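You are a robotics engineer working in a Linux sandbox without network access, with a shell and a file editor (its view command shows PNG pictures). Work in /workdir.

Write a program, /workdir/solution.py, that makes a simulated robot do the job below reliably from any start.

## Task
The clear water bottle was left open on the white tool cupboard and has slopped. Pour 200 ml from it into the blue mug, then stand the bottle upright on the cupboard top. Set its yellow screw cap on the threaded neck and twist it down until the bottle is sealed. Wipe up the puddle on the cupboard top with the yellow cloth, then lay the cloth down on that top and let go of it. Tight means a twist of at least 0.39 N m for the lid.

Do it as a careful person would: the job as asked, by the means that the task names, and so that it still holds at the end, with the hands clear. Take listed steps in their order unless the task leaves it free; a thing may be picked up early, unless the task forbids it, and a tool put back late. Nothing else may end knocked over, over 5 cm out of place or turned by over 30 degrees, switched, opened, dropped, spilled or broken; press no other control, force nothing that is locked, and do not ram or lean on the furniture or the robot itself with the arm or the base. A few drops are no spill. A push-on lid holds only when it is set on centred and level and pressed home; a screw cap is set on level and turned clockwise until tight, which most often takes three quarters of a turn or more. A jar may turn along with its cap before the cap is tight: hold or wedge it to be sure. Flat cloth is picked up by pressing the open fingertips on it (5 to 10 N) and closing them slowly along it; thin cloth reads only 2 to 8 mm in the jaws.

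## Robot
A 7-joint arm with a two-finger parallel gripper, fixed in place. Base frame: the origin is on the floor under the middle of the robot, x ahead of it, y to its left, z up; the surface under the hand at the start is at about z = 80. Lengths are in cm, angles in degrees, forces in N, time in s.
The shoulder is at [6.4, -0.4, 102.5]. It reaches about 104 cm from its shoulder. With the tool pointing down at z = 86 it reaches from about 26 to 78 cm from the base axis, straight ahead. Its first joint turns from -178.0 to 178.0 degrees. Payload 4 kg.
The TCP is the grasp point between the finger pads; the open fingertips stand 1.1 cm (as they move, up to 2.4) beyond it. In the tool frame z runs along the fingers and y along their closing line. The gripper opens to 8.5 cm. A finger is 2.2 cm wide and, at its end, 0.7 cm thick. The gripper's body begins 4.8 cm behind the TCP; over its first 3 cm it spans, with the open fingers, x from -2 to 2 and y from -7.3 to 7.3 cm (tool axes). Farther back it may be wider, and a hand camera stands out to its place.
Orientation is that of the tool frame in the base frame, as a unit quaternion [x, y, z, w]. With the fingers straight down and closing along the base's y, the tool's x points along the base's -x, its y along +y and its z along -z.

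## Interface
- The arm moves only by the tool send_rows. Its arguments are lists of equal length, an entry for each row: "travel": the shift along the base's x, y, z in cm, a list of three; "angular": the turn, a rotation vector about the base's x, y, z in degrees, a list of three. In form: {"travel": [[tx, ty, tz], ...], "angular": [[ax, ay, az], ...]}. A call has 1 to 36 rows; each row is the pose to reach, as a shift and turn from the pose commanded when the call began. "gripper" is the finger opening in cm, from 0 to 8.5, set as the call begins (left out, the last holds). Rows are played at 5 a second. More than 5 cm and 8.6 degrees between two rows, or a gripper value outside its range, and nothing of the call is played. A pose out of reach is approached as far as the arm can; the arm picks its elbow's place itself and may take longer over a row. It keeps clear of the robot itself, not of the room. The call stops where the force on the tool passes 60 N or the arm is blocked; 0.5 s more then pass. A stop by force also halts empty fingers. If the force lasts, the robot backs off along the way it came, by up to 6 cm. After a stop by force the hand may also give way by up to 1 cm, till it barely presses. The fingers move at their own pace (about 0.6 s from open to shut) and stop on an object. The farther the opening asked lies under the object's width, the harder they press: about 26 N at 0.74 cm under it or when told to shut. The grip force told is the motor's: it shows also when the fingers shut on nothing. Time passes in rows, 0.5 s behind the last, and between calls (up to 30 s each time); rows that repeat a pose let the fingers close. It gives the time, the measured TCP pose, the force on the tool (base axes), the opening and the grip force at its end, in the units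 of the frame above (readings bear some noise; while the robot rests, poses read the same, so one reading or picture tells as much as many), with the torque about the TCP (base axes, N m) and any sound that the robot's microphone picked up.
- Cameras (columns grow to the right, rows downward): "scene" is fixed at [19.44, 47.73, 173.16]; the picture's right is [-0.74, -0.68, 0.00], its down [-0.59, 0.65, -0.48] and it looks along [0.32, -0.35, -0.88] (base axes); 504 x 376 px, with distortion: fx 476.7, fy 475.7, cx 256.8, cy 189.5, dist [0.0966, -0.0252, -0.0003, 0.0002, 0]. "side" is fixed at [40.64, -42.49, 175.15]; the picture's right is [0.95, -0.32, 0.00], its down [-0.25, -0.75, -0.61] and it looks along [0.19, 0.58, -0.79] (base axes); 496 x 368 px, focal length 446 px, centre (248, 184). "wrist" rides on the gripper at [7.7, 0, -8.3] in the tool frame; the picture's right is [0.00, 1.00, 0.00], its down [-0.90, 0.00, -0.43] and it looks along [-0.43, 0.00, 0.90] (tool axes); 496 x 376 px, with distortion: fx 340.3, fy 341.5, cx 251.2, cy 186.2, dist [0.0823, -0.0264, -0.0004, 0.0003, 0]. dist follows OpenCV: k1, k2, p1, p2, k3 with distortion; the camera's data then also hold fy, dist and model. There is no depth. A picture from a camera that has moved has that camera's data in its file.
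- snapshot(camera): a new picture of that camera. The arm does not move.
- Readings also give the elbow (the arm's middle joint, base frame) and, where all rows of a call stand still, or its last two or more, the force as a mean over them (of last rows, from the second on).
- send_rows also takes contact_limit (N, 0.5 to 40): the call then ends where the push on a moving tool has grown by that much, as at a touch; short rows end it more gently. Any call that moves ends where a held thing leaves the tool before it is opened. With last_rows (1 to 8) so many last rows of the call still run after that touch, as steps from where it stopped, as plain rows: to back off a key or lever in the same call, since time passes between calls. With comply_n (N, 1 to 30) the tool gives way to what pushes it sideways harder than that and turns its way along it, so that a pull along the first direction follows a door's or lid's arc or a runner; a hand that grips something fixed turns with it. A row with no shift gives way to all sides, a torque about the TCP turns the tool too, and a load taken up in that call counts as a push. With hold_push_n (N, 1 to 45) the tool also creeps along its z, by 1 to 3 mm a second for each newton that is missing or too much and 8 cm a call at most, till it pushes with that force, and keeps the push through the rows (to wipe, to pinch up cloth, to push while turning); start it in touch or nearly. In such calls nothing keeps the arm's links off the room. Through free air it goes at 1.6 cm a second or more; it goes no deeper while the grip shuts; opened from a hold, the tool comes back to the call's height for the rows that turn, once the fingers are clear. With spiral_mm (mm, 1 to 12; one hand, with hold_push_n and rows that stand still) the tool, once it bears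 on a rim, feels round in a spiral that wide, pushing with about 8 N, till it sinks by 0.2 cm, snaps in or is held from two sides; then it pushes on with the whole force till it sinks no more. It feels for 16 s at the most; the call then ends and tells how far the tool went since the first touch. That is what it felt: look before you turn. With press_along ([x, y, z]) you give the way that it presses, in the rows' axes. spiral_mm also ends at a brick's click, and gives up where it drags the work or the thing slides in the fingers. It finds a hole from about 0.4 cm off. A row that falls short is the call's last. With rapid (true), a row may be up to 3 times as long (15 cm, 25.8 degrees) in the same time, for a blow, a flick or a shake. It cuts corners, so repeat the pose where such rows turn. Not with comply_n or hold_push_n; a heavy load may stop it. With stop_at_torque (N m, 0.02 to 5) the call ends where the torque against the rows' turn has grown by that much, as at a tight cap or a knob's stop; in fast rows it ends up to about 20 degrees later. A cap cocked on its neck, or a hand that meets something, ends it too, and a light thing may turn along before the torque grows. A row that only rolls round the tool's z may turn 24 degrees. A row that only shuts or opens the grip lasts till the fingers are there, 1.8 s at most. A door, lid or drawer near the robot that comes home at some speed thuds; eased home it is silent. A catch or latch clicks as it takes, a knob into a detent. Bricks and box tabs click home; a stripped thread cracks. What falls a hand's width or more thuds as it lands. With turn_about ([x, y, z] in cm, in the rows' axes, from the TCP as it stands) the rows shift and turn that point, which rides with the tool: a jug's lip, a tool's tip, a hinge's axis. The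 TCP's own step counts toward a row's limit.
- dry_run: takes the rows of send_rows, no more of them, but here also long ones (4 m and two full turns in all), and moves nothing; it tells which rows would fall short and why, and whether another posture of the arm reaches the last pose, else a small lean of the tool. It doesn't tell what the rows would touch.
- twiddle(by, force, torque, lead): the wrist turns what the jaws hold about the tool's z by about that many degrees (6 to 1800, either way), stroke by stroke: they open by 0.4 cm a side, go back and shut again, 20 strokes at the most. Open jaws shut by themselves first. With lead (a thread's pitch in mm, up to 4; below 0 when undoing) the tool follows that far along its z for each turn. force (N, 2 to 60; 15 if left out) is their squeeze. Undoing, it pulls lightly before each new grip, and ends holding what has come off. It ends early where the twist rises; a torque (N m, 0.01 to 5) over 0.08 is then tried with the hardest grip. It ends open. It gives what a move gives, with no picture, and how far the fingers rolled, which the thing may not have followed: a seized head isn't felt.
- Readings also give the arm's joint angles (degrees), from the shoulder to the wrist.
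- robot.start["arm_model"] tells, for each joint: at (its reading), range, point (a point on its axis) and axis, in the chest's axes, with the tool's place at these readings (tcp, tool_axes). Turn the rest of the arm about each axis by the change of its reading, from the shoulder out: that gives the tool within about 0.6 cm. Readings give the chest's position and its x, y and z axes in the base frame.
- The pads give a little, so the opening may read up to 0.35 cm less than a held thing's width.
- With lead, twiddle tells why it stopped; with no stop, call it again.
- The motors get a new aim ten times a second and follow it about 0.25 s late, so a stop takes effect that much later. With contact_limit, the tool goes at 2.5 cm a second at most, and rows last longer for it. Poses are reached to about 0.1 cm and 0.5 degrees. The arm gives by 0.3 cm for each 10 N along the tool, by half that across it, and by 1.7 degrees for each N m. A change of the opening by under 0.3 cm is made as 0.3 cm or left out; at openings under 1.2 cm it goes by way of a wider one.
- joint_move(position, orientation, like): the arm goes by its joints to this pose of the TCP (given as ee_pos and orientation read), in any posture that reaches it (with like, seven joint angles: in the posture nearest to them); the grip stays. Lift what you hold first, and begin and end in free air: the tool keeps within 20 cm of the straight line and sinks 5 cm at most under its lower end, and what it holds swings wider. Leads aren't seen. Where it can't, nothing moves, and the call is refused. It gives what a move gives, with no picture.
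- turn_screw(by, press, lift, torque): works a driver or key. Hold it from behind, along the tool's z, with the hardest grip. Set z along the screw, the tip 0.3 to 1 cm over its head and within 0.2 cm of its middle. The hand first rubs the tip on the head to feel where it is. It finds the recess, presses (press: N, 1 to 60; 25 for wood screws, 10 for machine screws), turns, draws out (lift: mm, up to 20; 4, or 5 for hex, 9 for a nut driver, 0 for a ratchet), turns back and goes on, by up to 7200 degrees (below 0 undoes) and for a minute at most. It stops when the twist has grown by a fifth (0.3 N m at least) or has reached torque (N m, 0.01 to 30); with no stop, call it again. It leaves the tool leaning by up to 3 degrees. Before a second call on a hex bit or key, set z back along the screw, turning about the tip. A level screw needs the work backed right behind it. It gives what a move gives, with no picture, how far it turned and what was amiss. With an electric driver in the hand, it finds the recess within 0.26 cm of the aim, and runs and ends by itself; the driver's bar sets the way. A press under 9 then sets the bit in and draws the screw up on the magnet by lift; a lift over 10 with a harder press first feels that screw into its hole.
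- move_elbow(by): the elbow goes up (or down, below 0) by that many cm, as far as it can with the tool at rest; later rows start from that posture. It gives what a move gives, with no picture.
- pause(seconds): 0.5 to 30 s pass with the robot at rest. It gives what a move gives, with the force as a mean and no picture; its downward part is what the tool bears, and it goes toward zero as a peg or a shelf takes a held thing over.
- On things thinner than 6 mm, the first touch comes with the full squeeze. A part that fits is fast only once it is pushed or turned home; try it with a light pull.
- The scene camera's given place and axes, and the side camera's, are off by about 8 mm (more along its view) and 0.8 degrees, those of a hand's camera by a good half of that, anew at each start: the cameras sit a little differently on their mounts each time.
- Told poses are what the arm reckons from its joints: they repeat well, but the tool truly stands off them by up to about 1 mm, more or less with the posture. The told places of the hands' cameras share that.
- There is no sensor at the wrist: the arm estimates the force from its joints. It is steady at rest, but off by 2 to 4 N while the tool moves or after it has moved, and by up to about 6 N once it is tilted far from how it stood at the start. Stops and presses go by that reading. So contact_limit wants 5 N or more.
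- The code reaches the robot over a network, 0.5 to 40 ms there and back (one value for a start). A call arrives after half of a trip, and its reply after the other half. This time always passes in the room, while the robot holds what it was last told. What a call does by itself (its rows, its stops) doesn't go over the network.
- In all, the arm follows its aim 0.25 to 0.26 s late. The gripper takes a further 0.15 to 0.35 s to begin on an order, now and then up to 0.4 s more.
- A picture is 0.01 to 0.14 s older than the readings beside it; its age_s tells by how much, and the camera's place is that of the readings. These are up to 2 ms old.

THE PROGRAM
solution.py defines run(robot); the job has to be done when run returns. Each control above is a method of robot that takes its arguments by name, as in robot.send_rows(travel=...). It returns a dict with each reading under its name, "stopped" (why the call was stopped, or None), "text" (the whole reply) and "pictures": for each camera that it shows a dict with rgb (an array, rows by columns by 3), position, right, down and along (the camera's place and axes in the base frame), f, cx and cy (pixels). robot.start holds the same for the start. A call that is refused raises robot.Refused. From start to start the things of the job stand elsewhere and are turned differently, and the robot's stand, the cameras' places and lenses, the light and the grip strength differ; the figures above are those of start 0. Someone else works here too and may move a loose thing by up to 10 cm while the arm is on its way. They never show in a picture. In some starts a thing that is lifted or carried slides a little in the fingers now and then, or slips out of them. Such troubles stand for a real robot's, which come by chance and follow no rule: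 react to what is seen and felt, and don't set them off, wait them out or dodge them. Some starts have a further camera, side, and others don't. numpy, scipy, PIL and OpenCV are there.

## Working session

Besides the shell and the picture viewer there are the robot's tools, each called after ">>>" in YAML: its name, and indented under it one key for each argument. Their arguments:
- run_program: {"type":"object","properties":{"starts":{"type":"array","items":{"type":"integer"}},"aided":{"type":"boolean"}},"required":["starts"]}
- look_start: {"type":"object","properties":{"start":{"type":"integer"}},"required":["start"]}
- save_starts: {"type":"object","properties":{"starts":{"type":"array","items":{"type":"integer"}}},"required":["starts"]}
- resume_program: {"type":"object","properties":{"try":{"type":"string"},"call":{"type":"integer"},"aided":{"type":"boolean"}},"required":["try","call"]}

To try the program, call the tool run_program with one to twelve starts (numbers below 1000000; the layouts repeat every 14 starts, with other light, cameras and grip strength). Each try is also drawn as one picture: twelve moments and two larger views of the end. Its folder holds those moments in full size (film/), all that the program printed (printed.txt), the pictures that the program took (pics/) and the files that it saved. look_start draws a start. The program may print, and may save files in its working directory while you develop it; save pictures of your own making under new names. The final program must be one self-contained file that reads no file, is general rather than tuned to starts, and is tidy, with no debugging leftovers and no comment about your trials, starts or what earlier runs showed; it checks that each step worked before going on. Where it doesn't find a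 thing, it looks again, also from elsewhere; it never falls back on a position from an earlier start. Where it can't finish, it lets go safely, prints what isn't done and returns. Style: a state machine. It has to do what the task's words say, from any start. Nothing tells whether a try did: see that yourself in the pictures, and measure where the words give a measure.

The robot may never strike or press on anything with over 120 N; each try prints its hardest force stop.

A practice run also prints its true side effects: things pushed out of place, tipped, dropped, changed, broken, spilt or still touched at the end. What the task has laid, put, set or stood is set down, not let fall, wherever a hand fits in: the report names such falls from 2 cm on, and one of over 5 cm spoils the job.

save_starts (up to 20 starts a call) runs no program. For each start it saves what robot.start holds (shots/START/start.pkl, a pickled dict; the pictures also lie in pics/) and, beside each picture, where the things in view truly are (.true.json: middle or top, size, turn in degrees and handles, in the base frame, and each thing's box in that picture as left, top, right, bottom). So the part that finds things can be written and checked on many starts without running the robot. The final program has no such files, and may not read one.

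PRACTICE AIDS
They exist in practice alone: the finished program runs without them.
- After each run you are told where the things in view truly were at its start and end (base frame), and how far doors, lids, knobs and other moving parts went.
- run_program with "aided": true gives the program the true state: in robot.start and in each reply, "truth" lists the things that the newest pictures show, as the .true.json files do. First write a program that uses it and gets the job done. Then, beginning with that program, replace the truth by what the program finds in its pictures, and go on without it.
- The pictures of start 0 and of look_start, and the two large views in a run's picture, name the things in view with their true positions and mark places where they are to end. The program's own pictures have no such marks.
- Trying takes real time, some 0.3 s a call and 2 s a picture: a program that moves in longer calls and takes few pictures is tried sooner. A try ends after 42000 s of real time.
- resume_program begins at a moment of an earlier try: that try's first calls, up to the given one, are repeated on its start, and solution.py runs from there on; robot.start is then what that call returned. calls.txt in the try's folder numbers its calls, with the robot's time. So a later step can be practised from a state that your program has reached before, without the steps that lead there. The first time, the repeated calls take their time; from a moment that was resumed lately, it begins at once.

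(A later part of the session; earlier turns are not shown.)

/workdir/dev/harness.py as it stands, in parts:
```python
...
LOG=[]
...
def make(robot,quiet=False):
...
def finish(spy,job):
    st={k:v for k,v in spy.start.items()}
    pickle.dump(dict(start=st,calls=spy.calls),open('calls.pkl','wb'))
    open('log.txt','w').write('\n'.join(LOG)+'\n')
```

```bash
cd /workdir; cat src/p5_job.py
```

```text
from p4_job import *


# ------------------------------------------------------------------- the job

class Job:
    """The state machine. Each state is a method that returns the next one, or None at the end."""
    VISITS = 8  # to one state, at most

    def __init__(self, robot):
        self.refused = robot.Refused
        self.arm, self.room = Arm(robot), Room()
        self.eyes = Eyes(robot, self.arm, self.room)
        self.moves = Moves(self.arm, Kinematics(robot.start), self.room)
        self.visits = Counter()
        self.to_do = ["pour the water", "stand the bottle up", "seal the bottle", "wipe up the puddle",
                      "lay the cloth down"]
        self.held = None  # name of what is in the fingers
        self.home = None  # tool pose at which that was picked up
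        self.fill = None  # ml in the bottle at first
        self.in_mug = 0.0
        self.water_height = None  # in the bottle that is held
        self.stroke = None  # of the hand on the cap
        self.cap_in_hand = None  # middle of its underside, in the tool frame
        self.cap_look = None  # its yellow in the hand camera's picture

    def run(self):
        state = self.survey
        try:
            while state:
                self.visits[state.__name__] += 1
                if self.visits[state.__name__] > self.VISITS:
                    raise Stuck(f"the step '{state.__name__}' keeps failing")
                state = state()
        except (Stuck, self.refused) as trouble:
            print(f"Stopped: {trouble}.")
            self.let_go()
        print(f"Not done: {', '.join(self.to_do)}." if self.to_do else "The job is done.")

    def finished(self, step):
        if step in self.to_do:
            self.to_do.remove(step)

    def let_go(self):
        """Puts what is held back where it came from, and takes the hand away."""
        arm = self.arm
        with suppress(self.refused):
            if self.held:
                arm.move(self.home.raised_to(max(arm.pose.height, self.home.height + 2)), step=1.5, contact_limit=15)
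                self.set_down(self.home.height + (2.0 if self.held == "cloth" else 0.0))
                arm.grip(min(arm.width + 2.5, 8.5))
            arm.move(arm.pose.moved(-6 * arm.pose.R[:, 2]), contact_limit=10)

    # ---------------------------------------------------- getting about, looking

    @staticmethod
    def need(plan, aim):
        if plan is None:
            raise Stuck(f"the arm finds no way to {aim}")
        return plan

    def travel(self, plan, opening):
        """Takes the empty hand to where a plan begins."""
        arm, kinematics = self.arm, self.moves.kinematics
        route = self.moves.planner.joint_route(arm.joints, plan.joints, arm.width)
        for pose, joints in zip([*map(kinematics.pose, route[:-1]), plan.path[0]], route):
            try:
                arrived = arm.swing(pose, joints)
            except self.refused:
                arrived = arm.play([*map(kinematics.pose, np.linspace(arm.joints, joints, 20)[1:-1]), pose, pose],
                                   contact_limit=20)
            if not arrived:
                raise Stuck("the arm was stopped on its way")
        if abs(opening - arm.width) > 0.3:
            arm.grip(opening, rows=2)

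    def look_at(self, target, distance, turn=-15, pitch=62, roll=0):
        self.travel(self.need(self.moves.view(self.eyes.pose_for, target, distance, turn, pitch, roll), "look"), 8.5)
        return self.eyes.look()

    def search(self, name):
        """Looks for a thing where it was last, then all over the top; gives the picture that shows it."""
        last, height = self.room.place_of(name), dict(bottle=16.0, mug=5.0).get(name, 0.0)
        spots = [] if last is None else [(last + height * UP, 50 if name == "cloth" else 36, -20, 70)]
        spots += [(self.room.point(u, v, height / 2), 50, turn, 70)
                  for u, v, turn in ((-22, 5, 0), (-2, -8, -30), (-14, 10, -50), (-26, -8, 20), (20, -8, -45))]
        for spot in spots:
            view = self.look_at(*spot)
            if name in view.found:
                return view
        raise Stuck(f"the {name} is nowhere to be seen")

    def last_look(self, name, aimed_at):
        """The small shift that a thing needs after one more look, or None if it has to be planned for anew."""
        if name not in self.eyes.look().found:
            self.search(name)
            return None
        shift = self.room.place_of(name) - aimed_at
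        return shift if np.linalg.norm(shift) < 0.7 else None

    def set_down(self, height):
        """Lowers what is held until it bears, at a little under that height of the TCP at the latest."""
        arm = self.arm
        for _ in range(3):
            before = arm.force[2]
            if not arm.touch((height - 0.25 - arm.pose.height) * UP) or arm.pose.height < height + 0.2:
                return
            if arm.force[2] - before > 5:
                return

    # ------------------------------------------------------------------ survey

    def survey(self):
        """Finds the cupboard and the things on it."""
        eyes, room = self.eyes, self.room
        if not eyes.guess_cupboard():
            return self.look_round
        views = []
        for u, v, h, *how in ((-21, 7, 6, 50, -10, 70, 0), (3, -6, 0, 44, -35, 68, 0), (-23, 11, 9, 42, -40, 60, -90)):
            views.append(self.look_at(room.point(u, v, h), *how))
            fit = eyes.fit_cupboard()
        if fit < 0.5:
            return self.look_round
        for name in ("mug", "bottle", "cap", "puddle", "cloth"):
            if not any(name in view.found for view in views):
                views.append(self.search(name))
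        eyes.renew_fixed()
        eyes.learn_blue()
        return self.take_bottle

    def look_round(self):
        """Takes new pictures, with the hand turned and a little higher."""
        arm = self.arm
        arm.move(arm.pose.turned(UP, np.copysign(50, arm.joints[6]), arm.pose.p).moved(2 * UP), contact_limit=15)
        self.eyes.snap()
        self.eyes.renew_fixed()
        return self.survey

    # ----------------------------------------------------------------- pouring

    def take_bottle(self):
        arm, moves, aimed_at = self.arm, self.moves, self.room.places["bottle"]
        plan = self.need(moves.grasp(), "grasp the bottle")
        moves.grip_pitch, opening = plan.detail
        moves.grip_height = GRASP_HEIGHT
        self.travel(plan, opening)
        shift = self.last_look("bottle", aimed_at)
        if shift is None:
            return self.take_bottle
        grasp = plan.path[-1].moved(shift)
        arm.move(grasp.backed(5.5))
        arm.move(grasp, grasp, step=1.2)
        arm.grip(5.3, rows=5)
        water = self.eyes.water_in_hand()
        if not 5.55 < arm.width < 6.4 or (water is not None and apart(water, arm.pose.p) > 1.2):
            arm.grip(opening)
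            arm.move(grasp.backed(5.5), plan.path[0])
            self.search("bottle")
            return self.take_bottle
        self.water_height = None if water is None else water[2] - TOP
        if self.fill is None and water is not None:
            self.fill = bottle_volume(self.water_height)
        self.held, self.home = "bottle", grasp
        self.eyes.forget("bottle")
        lifted = grasp.moved(CARRY_HEIGHT * UP)
        return self.pour if self.carry([lifted, lifted.backed(5.5)]) else self.bottle_lost

    def carry(self, poses):
        """Moves the bottle gently; False if it has left the fingers."""
        self.arm.move(*poses, step=1.3)
        return self.arm.width > 5.5

    def bottle_lost(self):
        """Gets the hand clear of a bottle that slipped, and finds it again."""
        arm = self.arm
        arm.grip(8.5)
        self.held = None
        self.room.places["bottle"] = at_height(arm.pose.p, 0)
        arm.move(arm.pose.backed(6), arm.pose.backed(8).moved(12 * UP), step=2.0)
        self.search("bottle")
        return self.check_mug

    def allow_for_slide(self):
        """Sees how far the bottle has slid down in the fingers."""
        water = self.eyes.water_in_hand()
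        if water is not None and self.water_height is not None:
            self.moves.grip_height = self.arm.pose.p[2] - water[2] + self.water_height

    def pour(self):
        arm = self.arm
        way, heading, side = self.need(self.moves.pour(), "pour").detail
        if not self.carry(way):
            return self.bottle_lost
        self.allow_for_slide()
        pose_at = partial(self.moves.pour_pose, heading, side)
        flow = Flow(350 - self.in_mug, 35) if self.fill is None else Flow(self.fill - self.in_mug, 9)
        tilt = flow.safe_tilt()
        arm.play([pose_at(angle) for angle in np.linspace(0, tilt, 24)])
        if self.visits["pour"] > 3 or not self.eyes.mug_has_moved():
            tilt = self.meter_out(flow, pose_at, tilt)
        arm.play([pose_at(angle) for angle in np.linspace(tilt, 0, 18)])
        return self.stand_bottle if arm.width > 5.5 else self.bottle_lost

    def meter_out(self, flow, pose_at, tilt):
        """Tips the bottle in a few brisk steps, weighing it between them; gives the tilt it ends at."""
        arm, wanted = self.arm, TARGET_ML - self.in_mug
        upright = pose_at(0).R.T @ UP

        def turn(tilts, rows):
            arm.play([pose_at(angle) for angle in tilts])
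            flow.turned(rows, np.degrees(np.arccos((arm.pose.R @ upright)[2])), arm.time)
            return tilts[-1]

        flow.time, flow.tilt, weighings = arm.time, tilt, 3
        for _ in range(25):
            soon, later = flow.outcomes(0, [1.1, 3.5])
            if soon > wanted or arm.width < 5.5:
                break
            if weighings >= 3 and tilt < 104 and later < wanted:
                amount = min(wanted, flow.poured + (75 if flow.poured < 30 else 135))
                steps = np.arange(1, 105.5 - tilt, 0.5)
                step = np.interp(amount, flow.outcomes(steps, 3.8), steps)
                rows = int(np.ceil(step / flow.ON))
                tilt, weighings = turn(np.linspace(tilt, tilt + step, rows + 1)[1:], rows), 0
            else:
                arm.rest()
                flow.weighed(arm.force[2], arm.time)
                weighings += 1
        wait = np.abs(flow.outcomes(0, flow.ROW * np.arange(7)) - wanted).argmin()
        return turn([tilt] * wait + [tilt - flow.BACK * row for row in range(1, 7)], 6)

    def stand_bottle(self):
        arm, plan = self.arm, self.need(self.moves.stand(), "stand the bottle up")
        if not self.carry(plan.detail):
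            return self.bottle_lost
        self.set_down(plan.path[0].height)
        arm.grip(8.5)
        self.held = None
        self.room.places["bottle"] = at_height(plan.path[0].p, 0)
        arm.move(*plan.path[1:], step=2.0)
        if "bottle" not in self.eyes.look().found:
            self.search("bottle")
        return self.check_mug

    def check_mug(self):
        """Reads the mug's level from two sides; what is missing is poured after."""
        readings = []
        for turn in (10, -35):
            view = self.look_at(at_height(self.room.places["mug"], 7), 24, turn, 54)
            readings.append(self.eyes.water_in_mug(view if "mug" in view.found else self.search("mug")))
        self.in_mug = np.mean(readings)
        if self.in_mug < TARGET_ML - 16:
            self.eyes.renew_fixed()
            self.eyes.learn_blue()
            return self.take_bottle
        if self.in_mug < TARGET_ML + 25:
            self.finished("pour the water")
        self.finished("stand the bottle up")
        return self.take_cap

    # ----------------------------------------------------------------- capping

    def take_cap(self):
        arm, aimed_at = self.arm, self.room.places["cap"]
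        plan = self.need(self.moves.pick_cap(), "pick the cap up")
        self.travel(plan, CAP_OPENING)
        shift = self.last_look("cap", aimed_at)
        if shift is None:
            return self.take_cap
        grip, high, self.stroke = plan.detail
        grip = grip.moved(shift)
        arm.move(grip.moved(1.5 * UP), grip.moved(0.5 * UP), grip, grip, step=2.0)
        arm.settle_at(grip)
        arm.grip(2.5)
        self.held, self.home = "cap", grip
        self.note_cap_in_hand(self.room.places["cap"])
        if not self.holds_cap():
            return self.put_cap_back
        self.eyes.forget("cap")
        arm.move(grip.moved(2 * UP), high)
        return self.set_cap

    def note_cap_in_hand(self, under):
        self.cap_in_hand = self.arm.pose.to_local(under) * [1, 0, 1]
        self.cap_look = self.eyes.yellow_patch(self.cap_outline())

    def cap_outline(self):
        under = self.arm.pose.to_base(self.cap_in_hand)
        return np.vstack([circle(under + height * UP, CAP_RADIUS + 0.3) for height in (-0.1, CAP_HEIGHT + 0.3)])

    def holds_cap(self):
        return 2.85 < self.arm.width < 3.45

    def put_cap_back(self):
        """Sets a cap that sits badly in the fingers down again, to take it anew."""
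        arm = self.arm
        if self.holds_cap():
            arm.move(arm.pose.raised_to(max(arm.pose.height, BOTTLE_HEIGHT + 5)))
            arm.move(self.home.raised_to(arm.pose.height), self.home.moved(1.5 * UP))
            self.set_down(self.home.height)
        arm.grip(CAP_OPENING)
        arm.move(arm.pose.moved(5 * UP))
        self.held = None
        self.room.places["cap"] = at_height(self.home.to_base(self.cap_in_hand), 0)
        self.search("cap")
        return self.take_cap

    def over_neck(self, height):
        """Tool pose that holds the cap's underside at that height on the bottle's axis."""
        axes = pointing(self.stroke.heading, 90 - self.stroke.lean)
        return Pose(at_height(self.room.places["bottle"], height) - axes @ self.cap_in_hand, axes)

    def set_cap(self):
        arm, aimed_at = self.arm, self.room.places["bottle"]
        arm.move(self.over_neck(CAP_SEAT + 6.7))
        if not self.holds_cap():
            return self.put_cap_back
        view = self.eyes.look(skip=("cap",))
        if ("bottle" not in view.found or apart(self.room.places["bottle"], aimed_at) > 1.5
                or (view.yellow * self.cap_look).sum() < 0.9 * (self.cap_look ** 2).sum()):
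            self.room.places.setdefault("bottle", aimed_at)
            return self.put_cap_back
        near = self.over_neck(BOTTLE_HEIGHT + 0.6)
        arm.move(near, near, step=1.5)
        arm.settle_at(near, 0.07)
        arm.touch(-2.0 * UP, step=0.15)
        arm.press(8, -UP)
        if arm.pose.to_base(self.cap_in_hand)[2] - TOP > CAP_SEAT + 0.6:
            arm.move(arm.pose.moved(2 * UP))
            return self.set_cap if self.visits["set_cap"] % 2 else self.put_cap_back
        self.held = None
        return self.thread_cap

    def unload(self, along):
        """Takes the push along a direction off, so that the hand stays put when it opens."""
        for _ in range(4):
            push = -self.arm.force @ along
            if push < 3.5:
                return
            self.arm.play([self.arm.pose.moved(-0.045 * push * along)] * 2)

    def thread_cap(self):
        """Runs the cap down stroke by stroke. Once it seats, the bottle merely turns along."""
        arm, (heading, lean, span) = self.arm, self.stroke
        axis = at_height(self.room.places["bottle"], CAP_SEAT + 0.15)
        start = cap_grip(axis, heading, lean, 0.25)
        for stroke in range(int(np.ceil(430 / span))):
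            if stroke:
                arm.play([*arc(start, -UP, span, axis)[::-1], start, start])
            arm.grip(0, rows=3)
            arm.press(8, -UP, rows=4)
            arm.press(8, -UP, arc(arm.pose, -UP, span, axis))
            self.unload(-UP)
            arm.grip(4.6, rows=2)
        arm.move(arm.pose.moved(5 * UP))
        self.eyes.shapes["bottle"] = CAPPED
        self.eyes.shapes.pop("cap", None)
        self.eyes.current.pop("bottle", None)
        return self.tighten_cap

    def tighten_cap(self):
        arm, aimed_at = self.arm, self.room.places["bottle"]
        plan = self.need(self.moves.wedge(), "wedge the bottle in the corner")
        self.travel(plan, 4.6)
        self.eyes.look()
        grip, stood, tilting, away, slide = plan.detail
        on_axis, down = grip.to_local(at_height(aimed_at, CAP_SEAT)), grip.R.T @ -UP
        grip = grip.moved(self.room.places["bottle"] - aimed_at)
        arm.move(grip.moved(1.5 * UP), grip, grip, step=1.5)
        arm.settle_at(grip)
        arm.grip(0)
        squeeze = arm.squeeze
        self.eyes.snap()
        arm.move(grip.moved(1.2 * UP), step=0.4)
        self.eyes.snap()
        arm.move(stood.moved(1.2 * UP), step=1.2)
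        arm.move(stood, step=0.4)
        arm.play(tilting)
        arm.touch(-(slide + 2.5) * away, limit=12, step=0.5)
        self.eyes.snap()
        self.twist(on_axis, down, squeeze)
        self.eyes.snap()
        self.unload(arm.pose.R @ down)
        turned = tilting[-1].R.T @ arm.pose.R
        back = [Pose(pose.to_base(on_axis - turned @ on_axis), pose.R @ turned) for pose in [*tilting[::-1], stood]]
        arm.move(back[0], step=0.7)
        arm.play(back)
        arm.touch(-1.2 * UP)
        arm.grip(4.8)
        arm.move(arm.pose.moved(6 * UP))
        self.room.places["bottle"] = at_height(stood.to_base(on_axis), 0)
        self.eyes.current.pop("bottle", None)
        self.eyes.look()
        self.finished("seal the bottle")
        return self.take_cloth

    def twist(self, on_axis, down, squeeze):
        """Turns the cap of the wedged bottle, pushing ever harder; gives the greatest twist felt."""
        arm = self.arm
        pushes = min(0.9 * squeeze, 30) * np.array([0.9, 0.9, 0.95, 1.0, 1.05, 1.12])
        arm.press(pushes[0], arm.pose.R @ down, rows=12)
        idle, twists = arm.torque @ arm.pose.R @ down, []
        for push in pushes:
            axis = arm.pose.R @ down
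            arm.press(push, axis, arc(arm.pose, axis, WEDGE_TWIST / len(pushes), arm.pose.to_base(on_axis), 1.0))
            twists.append(idle - arm.torque @ axis)
        return twists

    # ------------------------------------------------------------------ wiping

    def take_cloth(self):
        arm = self.arm
        self.search("cloth")
        plan = self.need(self.moves.pinch(), "pick the cloth up")
        self.travel(plan, CLOTH_OPENING)
        pinch = plan.path[-1]
        arm.move(pinch.moved(3 * UP))
        arm.touch(-3.5 * UP, limit=5, step=0.2)
        arm.press(7, -UP, rows=5)
        for opening in (5.2, 3.9, 2.6, 1.3, 0):
            arm.press(7, -UP, rows=4, gripper=opening)
        self.held, self.home = "cloth", pinch
        arm.move(arm.pose.moved(5 * UP), step=1.0)
        arm.move(plan.path[0], step=2.0)
        self.eyes.snap()
        return self.wipe if self.holds_cloth() else self.take_cloth

    def holds_cloth(self):
        if self.arm.width < 0.15:
            self.held = None
        return self.held is not None

    def wipe(self):
        arm = self.arm
        poses, lifted = self.need(self.moves.wipe(), "wipe").detail, arm.pose
        arm.move(poses[0].raised_to(lifted.height), poses[0].moved(1.5 * UP), step=2.0)
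        if self.holds_cloth():
            arm.press(7, -UP, rows=8)
            for goal in [*poses[1:], *poses[-2::-1]]:
                arm.press(7, -UP, through([arm.pose, goal.raised_to(arm.pose.height)], 0.9))
        arm.move(arm.pose.raised_to(lifted.height), lifted, step=2.0)
        return self.lay_cloth if self.holds_cloth() else self.take_cloth

    def lay_cloth(self):
        arm = self.arm
        arm.move(arm.pose.raised_to(5.5), step=1.5)
        arm.touch(-2.0 * UP, limit=5)
        arm.grip(6.0)
        self.held = None
        arm.move(arm.pose.moved(15 * UP))
        return self.check_top

    def check_top(self):
        """Sees that the cloth lies on the top and that the puddle is gone."""
        self.search("cloth")
        place = self.room.place_of("puddle")
        self.eyes.forget("puddle")
        if "puddle" in self.look_at(place, 36, -35, 68).found:
            return self.take_cloth
        self.finished("wipe up the puddle")
        self.finished("lay the cloth down")
        return None


def run(robot):
    Job(robot).run()
```

```bash
cd /workdir; cat dev/harness.py dev/replay.py dev/t_plan.py dev/mont.py dev/sheet.py; cat solution.py
```

```text
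"""dev wrapper: logs the states, compares with the truth; never part of the solution"""
import sys,time,pickle,os; sys.path[:0]=['/workdir/src','/workdir/dev']
import p5_job as J
from p5_job import *
np.set_printoptions(precision=2,suppress=True,linewidth=220)
LOG=[]
class Spy:
    def __init__(s,robot):
        s.r=robot; s.start=robot.start; s.Refused=robot.Refused; s.truth={}; s.n=0; s.t0=time.time(); s.calls=[]; s.see(robot.start); s.job=None; s.state=''
    def see(s,r):
        for t in r.get('truth',[]): s.truth[t['name']]=t
    def __getattr__(s,name):
        def f(**k):
            s.n+=1
            if s.n>600 or time.time()-s.t0>3000: raise RuntimeError('budget')
            try: r=getattr(s.r,name)(**k)
            except s.Refused as e:
                s.calls.append(dict(n=s.n,call=name,state=s.state,args=k,refused=str(e),truth={})); LOG.append('   ! %d %s refused: %s %s'%(s.n,name,e,np.round(k.get('like',0)))); raise
            s.see(r)
            e={x:r[x] for x in r if x not in('pictures','text','truth','arm_model')}; e.update(n=s.n,call=name,state=s.state,args=k,truth=dict(s.truth))
            if name=='snapshot': e['pic']=r['pictures'][k['camera']]; e['ee']=s.last; 
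            if 'ee_pos' in r: s.last=(r['ee_pos'],r['orientation'],r['grip_width'])
            s.calls.append(e)
            if r.get('sound') or (r.get('stopped') and 'changed by as much' not in r['stopped']): LOG.append('   ! %d %s %s %s'%(s.n,name,r.get('stopped'),r.get('sound')))
            return r
        return f
NAMES={'bottle':'water bottle','cap':'lid','mug':'mug','tape':'masking tape'}
def true_place(spy,n):
    t=spy.truth.get(NAMES[n])
    if t is None: return None
    p=np.array(t['centre'],float)
    return p-1.9*direction(t['yaw']) if n=='mug' else p
def errors(job):
    spy=job.robot; out=[]
    if not spy.truth or job.room.frame is None: return ''
    for n,p in job.room.places.items():
        t=true_place(spy,n)
        if t is not None: out.append('%s %.2f'%(n,apart(p,t)))
    return ' '.join(out)
def make(robot,quiet=False):
    spy=Spy(robot); job=Job(spy); spy.job=job
    for n in ['survey','take_bottle','pour','stand_bottle','check_mug','take_cap','set_cap','thread_cap','tighten_cap','take_cloth','wipe','lay_cloth','check_top','put_cap_back','check_cap','look_round','bottle_lost']:
        if hasattr(job,n):
            def wrap(fn,n=n):
                def g():
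                    spy.state=n; n0=spy.n; t0=time.process_time()
                    try: return fn()
                    finally: LOG.append('%s #%d-%d t=%.0f cpu=%.0f | %s'%(n,n0+1,spy.n,job.arm.time,time.process_time()-t0,errors(job)))
                g.__name__=n; return g
            setattr(job,n,wrap(getattr(job,n)))
    return spy,job
def finish(spy,job):
    st={k:v for k,v in spy.start.items()}
    pickle.dump(dict(start=st,calls=spy.calls),open('calls.pkl','wb'))
    open('log.txt','w').write('\n'.join(LOG)+'\n')
"""replays the recorded replies of a run to the present program"""
import sys,pickle; sys.path[:0]=['/workdir/src','/workdir/dev']
from harness import *
class End(Exception): pass
class Replay:
    class Refused(Exception): pass
    def __init__(s,run,upto=9999):
        d=pickle.load(open(f'/workdir/runs/{run}/calls.pkl','rb')); s.start=d['start']; s.calls=d['calls'][:upto]; s.i=0
    def __getattr__(s,name):
        def f(**k):
            if s.i>=len(s.calls) or s.calls[s.i]['call']!=name: raise End(name,k)
            c=dict(s.calls[s.i]); s.i+=1
            if 'refused' in c: raise s.Refused(c['refused'])
            if name=='snapshot': c['pictures']={k['camera']:c['pic']}
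            c['truth']=list(c['truth'].values())
            return c
        return f
def replay(run,upto=9999):
    spy,job=make(Replay(run,upto))
    try: job.run(); return job,None
    except End as e: return job,e.args
import sys,time; sys.path[:0]=['/workdir/dev','/workdir/src']
from p5_job import *; from sheet import load,truth
np.set_printoptions(precision=0,suppress=True,linewidth=200)
class Fake:
    class Refused(Exception): pass
def setup(s):
    r=Fake(); r.start=load(s); t=truth(s); j=Job(r); top=t['tool cupboard top']; room=j.room
    room.frame=Pose(np.array(top['top']),rotation(UP,top['yaw']))
    room.places=dict(bottle=at_height(t['water bottle']['centre'],0),mug=at_height(np.array(t['mug']['centre'])-1.9*direction(t['mug']['yaw']),0),cap=room.point(-4,-4.6),tape=room.point(22.1,-10.6))
    room.handle=t['mug']['yaw']; room.outlines=dict(cloth=np.array(t['microfibre cloth']['corners']),puddle=circle(room.point(7,-10.8),3.8))
    return j
def put(j,pose,bend): j.arm.pose=pose; j.arm.joints=j.moves.kinematics.inverse([pose],bend)[0]
def chain(j):
    room=j.room; m=j.moves; A=room.ahead; t0=time.time(); L=lambda p:room.frame.to_local(p)[:2]; W=lambda a:(a-A+180)%360-180; o=''
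    def route(p,op):
        n=len(m.planner.joint_route(j.arm.joints,p.joints,op)); return ' r%d'%n
    try:
        p=m.view(j.eyes.pose_for,room.point(-23,11,9),42,-40,60,-90); put(j,p.path[0],np.sign(p.joints[5]))
        o+='grasp'; g=m.grasp(); m.grip_pitch,op=g.detail; gr=g.path[-1]
        o+=' %.1f h%d p%d o%.1f'%(g.cost,W(heading_of(gr.R[:,2])),m.grip_pitch,op)+route(g,8.5)
        put(j,gr.backed(5.5).moved(1.8*UP),np.sign(g.joints[5])); j.arm.width=5.8; room.places.pop('bottle')
        o+=' | pour'; p=m.pour(); way,h,side=p.detail; o+=' %.1f h%d s%d v%d'%(p.cost,W(h),side,len(way))
        o+=' | stand'; put(j,m.pour_pose(h,side,0),j.arm.bend); p=m.stand(); room.places['bottle']=at_height(p.path[0].p,0)
        o+=' %.1f %s h%d'%(p.cost,L(p.path[0].p),W(heading_of(p.path[0].R[:,2]))); put(j,p.path[-1],j.arm.bend)
        for turn in (10,-35):
            p=m.view(j.eyes.pose_for,at_height(room.places['mug'],7),24,turn,54,0); o+=route(p,8.5); put(j,p.path[0],np.sign(p.joints[5]))
        o+=' | cap'; p=m.pick_cap(); gr,hi,(h,lean,span)=p.detail; o+=' %.1f pick%d h%d l%d sp%d'%(p.cost,W(heading_of(gr.R[:,0])),W(h),lean,span)+route(p,8.5); room.places.pop('cap')
        put(j,cap_grip(at_height(room.places['bottle'],25),h-span,lean,0),1)
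        o+=' | wedge'; p=m.wedge(); w=p.detail; o+=' %.1f sk%d sl%d l%d t%d c%.0f'%(p.cost,round(W(heading_of(-w.away))+45),w.slide,round(np.degrees(np.arccos(-w.grip.R[2,2]))),round(heading_of(w.grip.R[:,0])-heading_of(-w.away)-18),apart(w.grip.p,w.stood.p))+route(p,4.6)
        room.places['bottle']=at_height(room.places['bottle']+w.stood.p-w.grip.p,0)
        o+=' | cloth'; p=m.pinch(); o+=' %.1f'%p.cost; put(j,p.path[0],1); p=m.wipe(); o+=' wipe %.1f l%d'%(p.cost,round(np.degrees(np.arccos(-p.detail[0].R[2,2]))))
    except (AttributeError,Stuck) as e: o+=' FAIL '+str(e)[:30]
    return o+' %.0fs'%(time.time()-t0)
if __name__=='__main__':
  for s in map(int,sys.argv[1:]): print(s,chain(setup(s)),flush=True)
import sys, cv2, numpy as np, glob
# mont.py out scale cols files...
out,sc,cols=sys.argv[1],float(sys.argv[2]),int(sys.argv[3]); fs=sys.argv[4:]
ims=[]
for f in fs:
    im=cv2.imread(f); c=np.zeros((376,504,3),np.uint8); c[:min(376,im.shape[0]),:min(504,im.shape[1])]=im[:376,:504]
    c=cv2.resize(c,None,fx=sc,fy=sc,interpolation=cv2.INTER_CUBIC if sc>1 else cv2.INTER_AREA)
    p=f.split('/'); cv2.putText(c,(p[-3][:12]+' ' if len(p)>2 else '')+p[-1][:-4],(4,14),0,0.45,(0,0,255),1); ims.append(c)
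while len(ims)%cols: ims.append(np.zeros_like(ims[0]))
cv2.imwrite('/workdir/view/'+out+'.png',np.vstack([np.hstack(ims[i:i+cols]) for i in range(0,len(ims),cols)]))
import pickle, json, numpy as np, cv2, sys
def load(s):
    return pickle.load(open(f'/workdir/shots/{s}/start.pkl','rb'))
def truth(s):
    out={}
    for c in ('scene','wrist','side'):
        try: t=json.load(open(f'/workdir/shots/{s}/pics/000_{c}.true.json'))
        except Exception: continue
        for th in t['things']: out.setdefault(th['name'],th)
    return out
if __name__=='__main__':
  for s in range(20):
    d=load(s); t=truth(s)
    print(s,d['ee_pos'],d['orientation'],d['chest position'],list(d['pictures']), np.round(d['pictures']['scene']['position']))
    for n,th in t.items(): print('    ',n,{k:v for k,v in th.items() if k not in('name','box','own_corners')})
  for g in range(0,20,4):
    rows=[]
    for s in range(g,g+4):
        d=load(s); ims=[]
        for c in ('scene','wrist','side'):
            im=np.zeros((400,520,3),np.uint8)
            if c in d['pictures']:
                r=d['pictures'][c]['rgb']; im[:min(400,r.shape[0]),:min(520,r.shape[1])]=r[:400,:520]
            cv2.putText(im,f'{s} {c}',(5,20),0,0.6,(255,0,0),2)
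            ims.append(im)
        rows.append(np.hstack(ims))
    cv2.imwrite(f'/workdir/view/sheet{g}.png',np.vstack(rows)[...,::-1])
import sys
sys.path.insert(0,'/workdir/dev')
from stage1 import run
```

```bash
cd /workdir; cat > dev/stage1.py <<'E'
from harness import *
def run(robot):
    spy,job=make(robot)
    try: job.run()
    finally:
        finish(spy,job); print('\n'.join(LOG))
E
cat > dev/calls.py <<'E'
"""calls.py run from to : prints the calls"""
import sys,pickle,glob,numpy as np
from scipy.spatial.transform import Rotation as Ro
np.set_printoptions(precision=2,suppress=True,linewidth=220)
def load(run):
    return pickle.load(open(glob.glob(f'/workdir/runs/{run}*/calls.pkl')[0],'rb'))
if __name__=='__main__':
  d=load(sys.argv[1]); a,b=int(sys.argv[2]),int(sys.argv[3])
  for c in d['calls'][a-1:b]:
    k=c['args']; o={x:(round(v,1) if isinstance(v,float) else v) for x,v in k.items() if x not in('travel','angular','position','orientation','like','press_along')}
    s='%d %s %s r%d %s'%(c['n'],c['state'][:8],c['call'][:5],len(k.get('travel',[])),' '.join('%s=%s'%(x[:4],v) for x,v in o.items()))
    if 'ee_pos' in c and c['call']!='snapshot':
        s+=' t%.1f p%s F%s T%s w%.2f g%.0f'%(c['time'],np.array(c['ee_pos']),np.array(c.get('mean force',c['force'])),np.array(c['wrist_torque']),c['grip_width'],c['grasp_force'])
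        if c['stopped']: s+=' STOP '+c['stopped'][:30]
    print(s)
E
```

```text
(no output)
```

>>> run_program:
  starts: [0]
  aided: true

```text
start 0: the program crashed; ended at 23 s after 11 calls; force stops 0; side effects: none; picture: runs/029_start0/film.png
truly, at the start (base frame, cm): water bottle middle [65.1, 31.9, 90.6], turned 70.0 degrees; mug middle [52.3, 46.0, 84.7], turned -53.0 degrees; tool cupboard top top [64.8, 11.0, 80.0], turned -45.0 degrees; microfibre cloth middle [42.5, 23.0, 80.3], its own corners [[58.9, 22.7, 80.5], [43.4, 38.9, 80.3], [27.0, 23.4, 80.4], [42.4, 7.2, 80.3]], 100% lying open
truly, at the end (base frame, cm): water bottle middle [65.1, 31.9, 90.6], turned 70.0 degrees; mug middle [52.3, 46.0, 84.7], turned -53.0 degrees; tool cupboard top top [64.8, 11.0, 80.0], turned -45.0 degrees; microfibre cloth middle [42.5, 23.0, 80.3], its own corners [[58.9, 22.7, 80.5], [43.4, 38.9, 80.3], [27.0, 23.4, 80.4], [42.4, 7.2, 80.3]], 100% lying open
truly, parts that move: top left parts cabinet drawer slides from 0 (shut) to 125 (open) mm: 0 at the start, 0 to 0 on the way, 0 at the end; middle left parts cabinet drawer slides from 0 (shut) to 125 (open) mm: 0 at the start, 0 to 0 on the way, 0 at the end; top second parts cabinet drawer slides from 0 (shut) to 125 (open) mm: 0 at the start, 0 to 0 on the way, 0 at the end; middle second parts cabinet drawer slides from 0 (shut) to 125 (open) mm: 0 at the start, 0 to 0 on the way, 0 at the end; top third parts cabinet drawer slides from 0 (shut) to 125 (open) mm: 0 at the start, 0 to 0 on the way, 0 at the end; bottom left parts cabinet drawer slides from 0 (shut) to 125 (open) mm: 0 at the start, 0 to 0 on the way, 0 at the end; middle third parts cabinet drawer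 slides from 0 (shut) to 125 (open) mm: 0 at the start, 0 to 0 on the way, 0 at the end; bottom second parts cabinet drawer slides from 0 (shut) to 125 (open) mm: 0 at the start, 0 to 0 on the way, 0 at the end

Traceback (most recent call last):
  File "/workdir/dev/stage1.py", line 4, in run
    try: job.run()
         ~~~~~~~^^
  File "/workdir/src/p5_job.py", line 34, in run
    state = state()
  File "/workdir/dev/harness.py", line 48, in g
    finally: LOG.append('%s #%d-%d t=%.0f cpu=%.0f | %s'%(n,n0+1,spy.n,job.arm.time,time.process_time()-t0,errors(job)))
                                                                                                           ~~~~~~^^^^^
  File "/workdir/dev/harness.py", line 34, in errors
    spy=job.robot; out=[]
        ^^^^^^^^^
AttributeError: 'Job' object has no attribute 'robot'. Did you mean: 'room'?
```

```bash
cd /workdir; sed -i 's/spy=job.robot; out/spy=job.arm.robot; out/' dev/harness.py
```

```text
(no output)
```

>>> run_program:
  starts: [0]
  aided: true

```text
start 0: the program ran to its end; ended at 363 s after 184 calls; force stops 0; side effects: none; picture: runs/030_start0/film.png
truly, at the start (base frame, cm): water bottle middle [65.1, 31.9, 90.6], turned 70.0 degrees; mug middle [52.3, 46.0, 84.7], turned -53.0 degrees; tool cupboard top top [64.8, 11.0, 80.0], turned -45.0 degrees; microfibre cloth middle [42.5, 23.0, 80.3], its own corners [[58.9, 22.7, 80.5], [43.4, 38.9, 80.3], [27.0, 23.4, 80.4], [42.4, 7.2, 80.3]], 100% lying open
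truly, at the end (base frame, cm): water bottle middle [59.5, 29.5, 90.6], turned 50.0 degrees; mug middle [52.3, 46.0, 84.7], turned -53.0 degrees; tool cupboard top top [64.8, 11.0, 80.0], turned -45.0 degrees; microfibre cloth middle [42.5, 23.0, 80.3], its own corners [[58.9, 22.7, 80.5], [43.4, 38.9, 80.3], [27.0, 23.4, 80.4], [42.4, 7.2, 80.3]], 100% lying open; lid middle [59.8, 11.0, 80.6], turned 136.0 degrees; top left parts cabinet drawer middle [72.5, 18.2, 103.4], slid to 0.0 (shut 0.0, open 12.5); middle left parts cabinet drawer middle [72.5, 18.2, 93.7], slid to 0.0 (shut 0.0, open 12.5); top second parts cabinet drawer middle [79.4, 11.3, 103.4], slid to 0.0 (shut 0.0, open 12.5); middle second parts cabinet drawer middle [79.4, 11.3, 93.7], slid to 0.0 (shut 0.0, open 12.5); bottom left parts cabinet drawer middle [72.5, 18.2, 84.0], slid to 0.0 (shut 0.0, open 12.5); nut middle [71.7, 15.6, 81.6], turned -110.0 degrees; masking tape middle [72.8, -12.0, 81.2], turned 135.0 degrees; top third parts cabinet drawer middle [86.2, 4.4, 103.4], slid to 0.0 (shut 0.0, open 12.5); bottom second parts cabinet drawer middle [79.4, 11.3, 84.0], slid to 0.0 (shut 0.0, open 12.5); washer middle [78.6, 8.8, 81.3], turned -110.0 degrees; middle third parts cabinet drawer middle [86.2, 4.4, 93.7], slid to 0.0 (shut 0.0, open 12.5)
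truly, parts that move: top left parts cabinet drawer slides from 0 (shut) to 125 (open) mm: 0 at the start, 0 to 0 on the way, 0 at the end; middle left parts cabinet drawer slides from 0 (shut) to 125 (open) mm: 0 at the start, 0 to 0 on the way, 0 at the end; top second parts cabinet drawer slides from 0 (shut) to 125 (open) mm: 0 at the start, 0 to 0 on the way, 0 at the end; middle second parts cabinet drawer slides from 0 (shut) to 125 (open) mm: 0 at the start, 0 to 0 on the way, 0 at the end; top third parts cabinet drawer slides from 0 (shut) to 125 (open) mm: 0 at the start, 0 to 0 on the way, 0 at the end; bottom left parts cabinet drawer slides from 0 (shut) to 125 (open) mm: 0 at the start, 0 to 0 on the way, 0 at the end; middle third parts cabinet drawer slides from 0 (shut) to 125 (open) mm: 0 at the start, 0 to 0 on the way, 0 at the end; bottom second parts cabinet drawer slides from 0 (shut) to 125 (open) mm: 0 at the start, 0 to 0 on the way, 0 at the end
Stopped: the step 'take_cap' keeps failing.
Not done: seal the bottle, wipe up the puddle, lay the cloth down.
survey #1-11 t=23 cpu=3 | cap 0.22 mug 0.33 bottle 0.22 tape 0.41
take_bottle #12-19 t=40 cpu=0 | cap 0.13 mug 0.38 tape 0.25
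pour #20-34 t=63 cpu=1 | cap 0.13 mug 0.38 tape 0.25
stand_bottle #35-39 t=73 cpu=0 | cap 0.13 mug 0.38 tape 0.25 bottle 0.11
check_mug #40-44 t=88 cpu=1 | cap 0.13 mug 0.31 tape 0.26 bottle 0.12
take_cap #45-54 t=107 cpu=0 | mug 0.30 tape 0.27 bottle 0.11
set_cap #55-56 t=109 cpu=0 | mug 0.30 tape 0.27 bottle 0.11
put_cap_back #57-64 t=124 cpu=0 | mug 0.30 tape 0.27 bottle 0.11 cap 0.09
take_cap #65-71 t=135 cpu=0 | mug 0.30 tape 0.28 bottle 0.13
set_cap #72-73 t=137 cpu=0 | mug 0.30 tape 0.28 bottle 0.13
put_cap_back #74-81 t=152 cpu=0 | mug 0.30 tape 0.28 bottle 0.13 cap 0.12
take_cap #82-88 t=163 cpu=0 | mug 0.30 tape 0.28 bottle 0.13
set_cap #89-90 t=166 cpu=0 | mug 0.30 tape 0.28 bottle 0.13
put_cap_back #91-98 t=180 cpu=0 | mug 0.30 tape 0.28 bottle 0.13 cap 0.11
take_cap #99-105 t=192 cpu=0 | mug 0.30 tape 0.28 bottle 0.13
set_cap #106-107 t=194 cpu=0 | mug 0.30 tape 0.28 bottle 0.13
put_cap_back #108-115 t=208 cpu=0 | mug 0.30 tape 0.28 bottle 0.13 cap 0.16
take_cap #116-122 t=220 cpu=0 | mug 0.30 tape 0.28 bottle 0.13
set_cap #123-124 t=222 cpu=0 | mug 0.30 tape 0.28 bottle 0.13
put_cap_back #125-132 t=236 cpu=0 | mug 0.30 tape 0.28 bottle 0.13 cap 0.17
take_cap #133-139 t=253 cpu=0 | mug 0.30 tape 0.24 bottle 0.12
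set_cap #140-141 t=256 cpu=0 | mug 0.28 tape 0.25 bottle 0.12
put_cap_back #142-149 t=278 cpu=0 | mug 0.28 tape 0.25 bottle 0.12 cap 0.17
take_cap #150-156 t=295 cpu=0 | mug 0.29 tape 0.23 bottle 0.12
set_cap #157-158 t=298 cpu=0 | mug 0.28 tape 0.23 bottle 0.12
put_cap_back #159-166 t=318 cpu=0 | mug 0.28 tape 0.23 bottle 0.12 cap 0.16
take_cap #167-173 t=336 cpu=0 | mug 0.28 tape 0.22 bottle 0.12
set_cap #174-175 t=338 cpu=0 | mug 0.28 tape 0.22 bottle 0.12
put_cap_back #176-183 t=360 cpu=0 | mug 0.28 tape 0.22 bottle 0.12 cap 0.12
```

```bash
cd /workdir; python3 dev/calls.py 030 12 58; ls runs/030_start0/pics | head -40
```

```text
12 take_bot joint r0  t27.9 p[ 21.29  52.25 100.01] F[4.  0.8 0.2] T[-0.08  0.41  0.4 ] w8.52 g0
13 take_bot joint r0  t32.5 p[ 56.02  31.24 101.47] F[ 0.3  3.6 -0.9] T[ 0.1  -0.02 -0.24] w8.52 g0
14 take_bot snaps r0 came=wrist
15 take_bot send_ r6  t34.4 p[59.67 31.48 89.49] F[0.3 1.5 0.2] T[0.13 0.11 0.01] w8.52 g0
16 take_bot send_ r6  t36.1 p[65.06 31.92 89.53] F[-0.2  2.4 -0.6] T[ 0.12  0.03 -0.22] w8.52 g0
17 take_bot send_ r5 grip=5.3 t38.1 p[65.02 31.92 89.57] F[-0.24  2.33 -0.08] T[ 0.14  0.04 -0.21] w5.81 g14
18 take_bot snaps r0 came=wrist
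19 take_bot send_ r7  t40.2 p[59.68 31.46 91.29] F[ 1.6  2.5 -5.9] T[ 0.18 -0.25 -0.24] w5.81 g14
20 pour send_ r8  t42.5 p[50.44 34.82 91.27] F[ 0.3  0.7 -5.1] T[ 0.1  -0.08  0.09] w5.81 g15
21 pour snaps r0 came=wrist
22 pour send_ r24  t48.1 p[50.51 34.91 91.07] F[-0.1  2.  -5.1] T[ 0.15 -0.08 -0.1 ] w5.81 g15
23 pour snaps r0 came=scene
24 pour snaps r0 came=side
25 pour send_ r4  t49.7 p[50.48 34.6  92.01] F[ 1.1  2.2 -6.2] T[ 0.07 -0.23 -0.18] w5.81 g15
26 pour pause r0 seco=0.5 t50.8 p[50.47 34.63 92.04] F[ 1.    2.21 -6.01] T[ 0.07 -0.21 -0.2 ] w5.81 g14
27 pour pause r0 seco=0.5 t51.8 p[50.47 34.63 92.04] F[ 1.    2.23 -5.75] T[ 0.07 -0.21 -0.2 ] w5.81 g14
28 pour pause r0 seco=0.5 t52.8 p[50.47 34.63 92.04] F[ 1.    2.25 -5.59] T[ 0.07 -0.21 -0.21] w5.81 g15
29 pour send_ r2  t53.8 p[50.42 34.73 92.57] F[ 0.4  0.6 -5. ] T[ 0.11 -0.17  0.07] w5.81 g15
30 pour pause r0 seco=0.5 t54.8 p[50.43 34.72 92.57] F[ 0.38  0.6  -4.73] T[ 0.12 -0.18  0.07] w5.81 g15
31 pour pause r0 seco=0.5 t55.9 p[50.43 34.72 92.58] F[ 0.35  0.6  -4.49] T[ 0.11 -0.18  0.06] w5.81 g14
32 pour pause r0 seco=0.5 t56.9 p[50.43 34.72 92.58] F[ 0.32  0.6  -4.33] T[ 0.11 -0.16  0.08] w5.81 g15
33 pour send_ r7  t58.9 p[50.53 34.95 90.64] F[ 1.7  2.7 -1.9] T[ 0.13  0.02 -0.25] w5.81 g15
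34 pour send_ r18  t63.0 p[50.47 34.74 91.25] F[ 1.1  1.  -4.1] T[ 0.05 -0.27 -0.06] w5.81 g14
35 stand_bo send_ r8  t65.3 p[59.23 29.59 91.14] F[-1.1  1.  -2.5] T[-0.03 -0.08  0.01] w5.81 g14
36 stand_bo send_ r8 cont=6.0 t67.6 p[59.21 29.58 89.6 ] F[0.4 2.  2.2] T[ 0.16  0.45 -0.14] w5.81 g14 STOP stopped in row 8: the force on
37 stand_bo send_ r4 grip=8.5 t69.4 p[59.21 29.58 89.6 ] F[0.38 2.11 2.12] T[ 0.18  0.42 -0.15] w8.52 g0
38 stand_bo send_ r14  t72.7 p[ 50.43  31.82 101.43] F[ 0.5  1.2 -1.7] T[ 0.09 -0.2  -0.17] w8.52 g0
39 stand_bo snaps r0 came=wrist
40 check_mu joint r0  t75.7 p[ 56.26  36.06 123.29] F[ 2.5  2.7 -3.8] T[ 0.37 -0.54 -0.18] w8.52 g0
41 check_mu joint r0  t80.6 p[44.85 37.83 95.42] F[ 3.2 -0.1  0.2] T[0.16 0.2  0.37] w8.52 g0
42 check_mu snaps r0 came=wrist
43 check_mu joint r0  t88.2 p[40.   45.36 95.45] F[ 2.5  0.2 -0.1] T[0.15 0.41 0.2 ] w8.52 g0
44 check_mu snaps r0 came=wrist
45 take_cap joint r0  t89.6 p[40.02 41.47 95.5 ] F[ 0.   1.5 -0.3] T[ 0.02  0.09 -0.12] w8.52 g0
46 take_cap joint r0  t93.3 p[47.05 36.78 86.86] F[ 3.3  1.4 -1.6] T[-0.01  0.27  0.14] w8.52 g0
47 take_cap joint r0  t96.9 p[31.19 10.29 87.62] F[ 1.6  2.2 -0.6] T[-0.12  0.31  0.14] w8.52 g0
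48 take_cap joint r0  t99.2 p[58.85 10.11 89.2 ] F[ 0.1  1.9 -1. ] T[-0.26  0.09  0.03] w8.52 g0
49 take_cap send_ r2 grip=5.0 t100.5 p[58.86 10.1  89.25] F[ 1.1   2.47 -0.66] T[-0.35  0.22  0.07] w5.04 g0
50 take_cap snaps r0 came=wrist
51 take_cap send_ r6  t102.4 p[58.83 10.11 82.8 ] F[0.3 0.1 0.5] T[0.02 0.07 0.08] w5.04 g0
52 take_cap send_ r4 grip=2.5 t104.1 p[58.82 10.12 82.82] F[0.29 0.04 0.56] T[0.03 0.06 0.08] w3.17 g20
53 take_cap snaps r0 came=wrist
54 take_cap send_ r11  t107.0 p[ 58.83  10.05 109.55] F[ 1.5  0.1 -2.1] T[-0.01  0.04  0.  ] w3.17 g20
55 set_cap send_ r8  t109.1 p[ 59.69  28.97 109.85] F[ 1.   0.1 -1.6] T[0.15 0.22 0.06] w3.17 g20
56 set_cap snaps r0 came=wrist
57 put_cap_ send_ r1  t110.0 p[ 59.65  28.96 109.94] F[ 1.88 -0.68  0.04] T[0.23 0.34 0.07] w3.17 g20
58 put_cap_ send_ r19  t114.3 p[58.91 10.14 84.33] F[ 1.7  0.7 -0.1] T[0.   0.22 0.17] w3.17 g20
000_scene.json
000_scene.png
000_side.json
000_side.png
000_wrist.json
000_wrist.png
003_wrist.json
003_wrist.png
005_wrist.json
005_wrist.png
008_wrist.json
008_wrist.png
012_wrist.json
012_wrist.png
013_scene.json
013_scene.png
014_side.json
014_side.png
018_wrist.json
018_wrist.png
023_wrist.json
023_wrist.png
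026_wrist.json
026_wrist.png
029_scene.json
029_scene.png
030_side.json
030_side.png
049_wrist.json
049_wrist.png
053_wrist.json
053_wrist.png
056_wrist.json
056_wrist.png
064_wrist.json
064_wrist.png
067_wrist.json
067_wrist.png
071_wrist.json
071_wrist.png
```

```bash
cd /workdir; R=runs/030_start0/pics; python3 dev/mont.py a 1 3 $R/018_wrist.png $R/023_wrist.png $R/030_side.png $R/049_wrist.png $R/053_wrist.png $R/056_wrist.png $R/064_wrist.png $R/067_wrist.png $R/071_wrist.png; ls $R | sed -n 40,60p
```

```text
071_wrist.png
081_wrist.json
081_wrist.png
084_wrist.json
084_wrist.png
088_wrist.json
088_wrist.png
091_wrist.json
091_wrist.png
101_wrist.json
101_wrist.png
105_wrist.json
105_wrist.png
108_wrist.json
108_wrist.png
112_wrist.json
112_wrist.png
121_wrist.json
121_wrist.png
125_wrist.json
125_wrist.png
```

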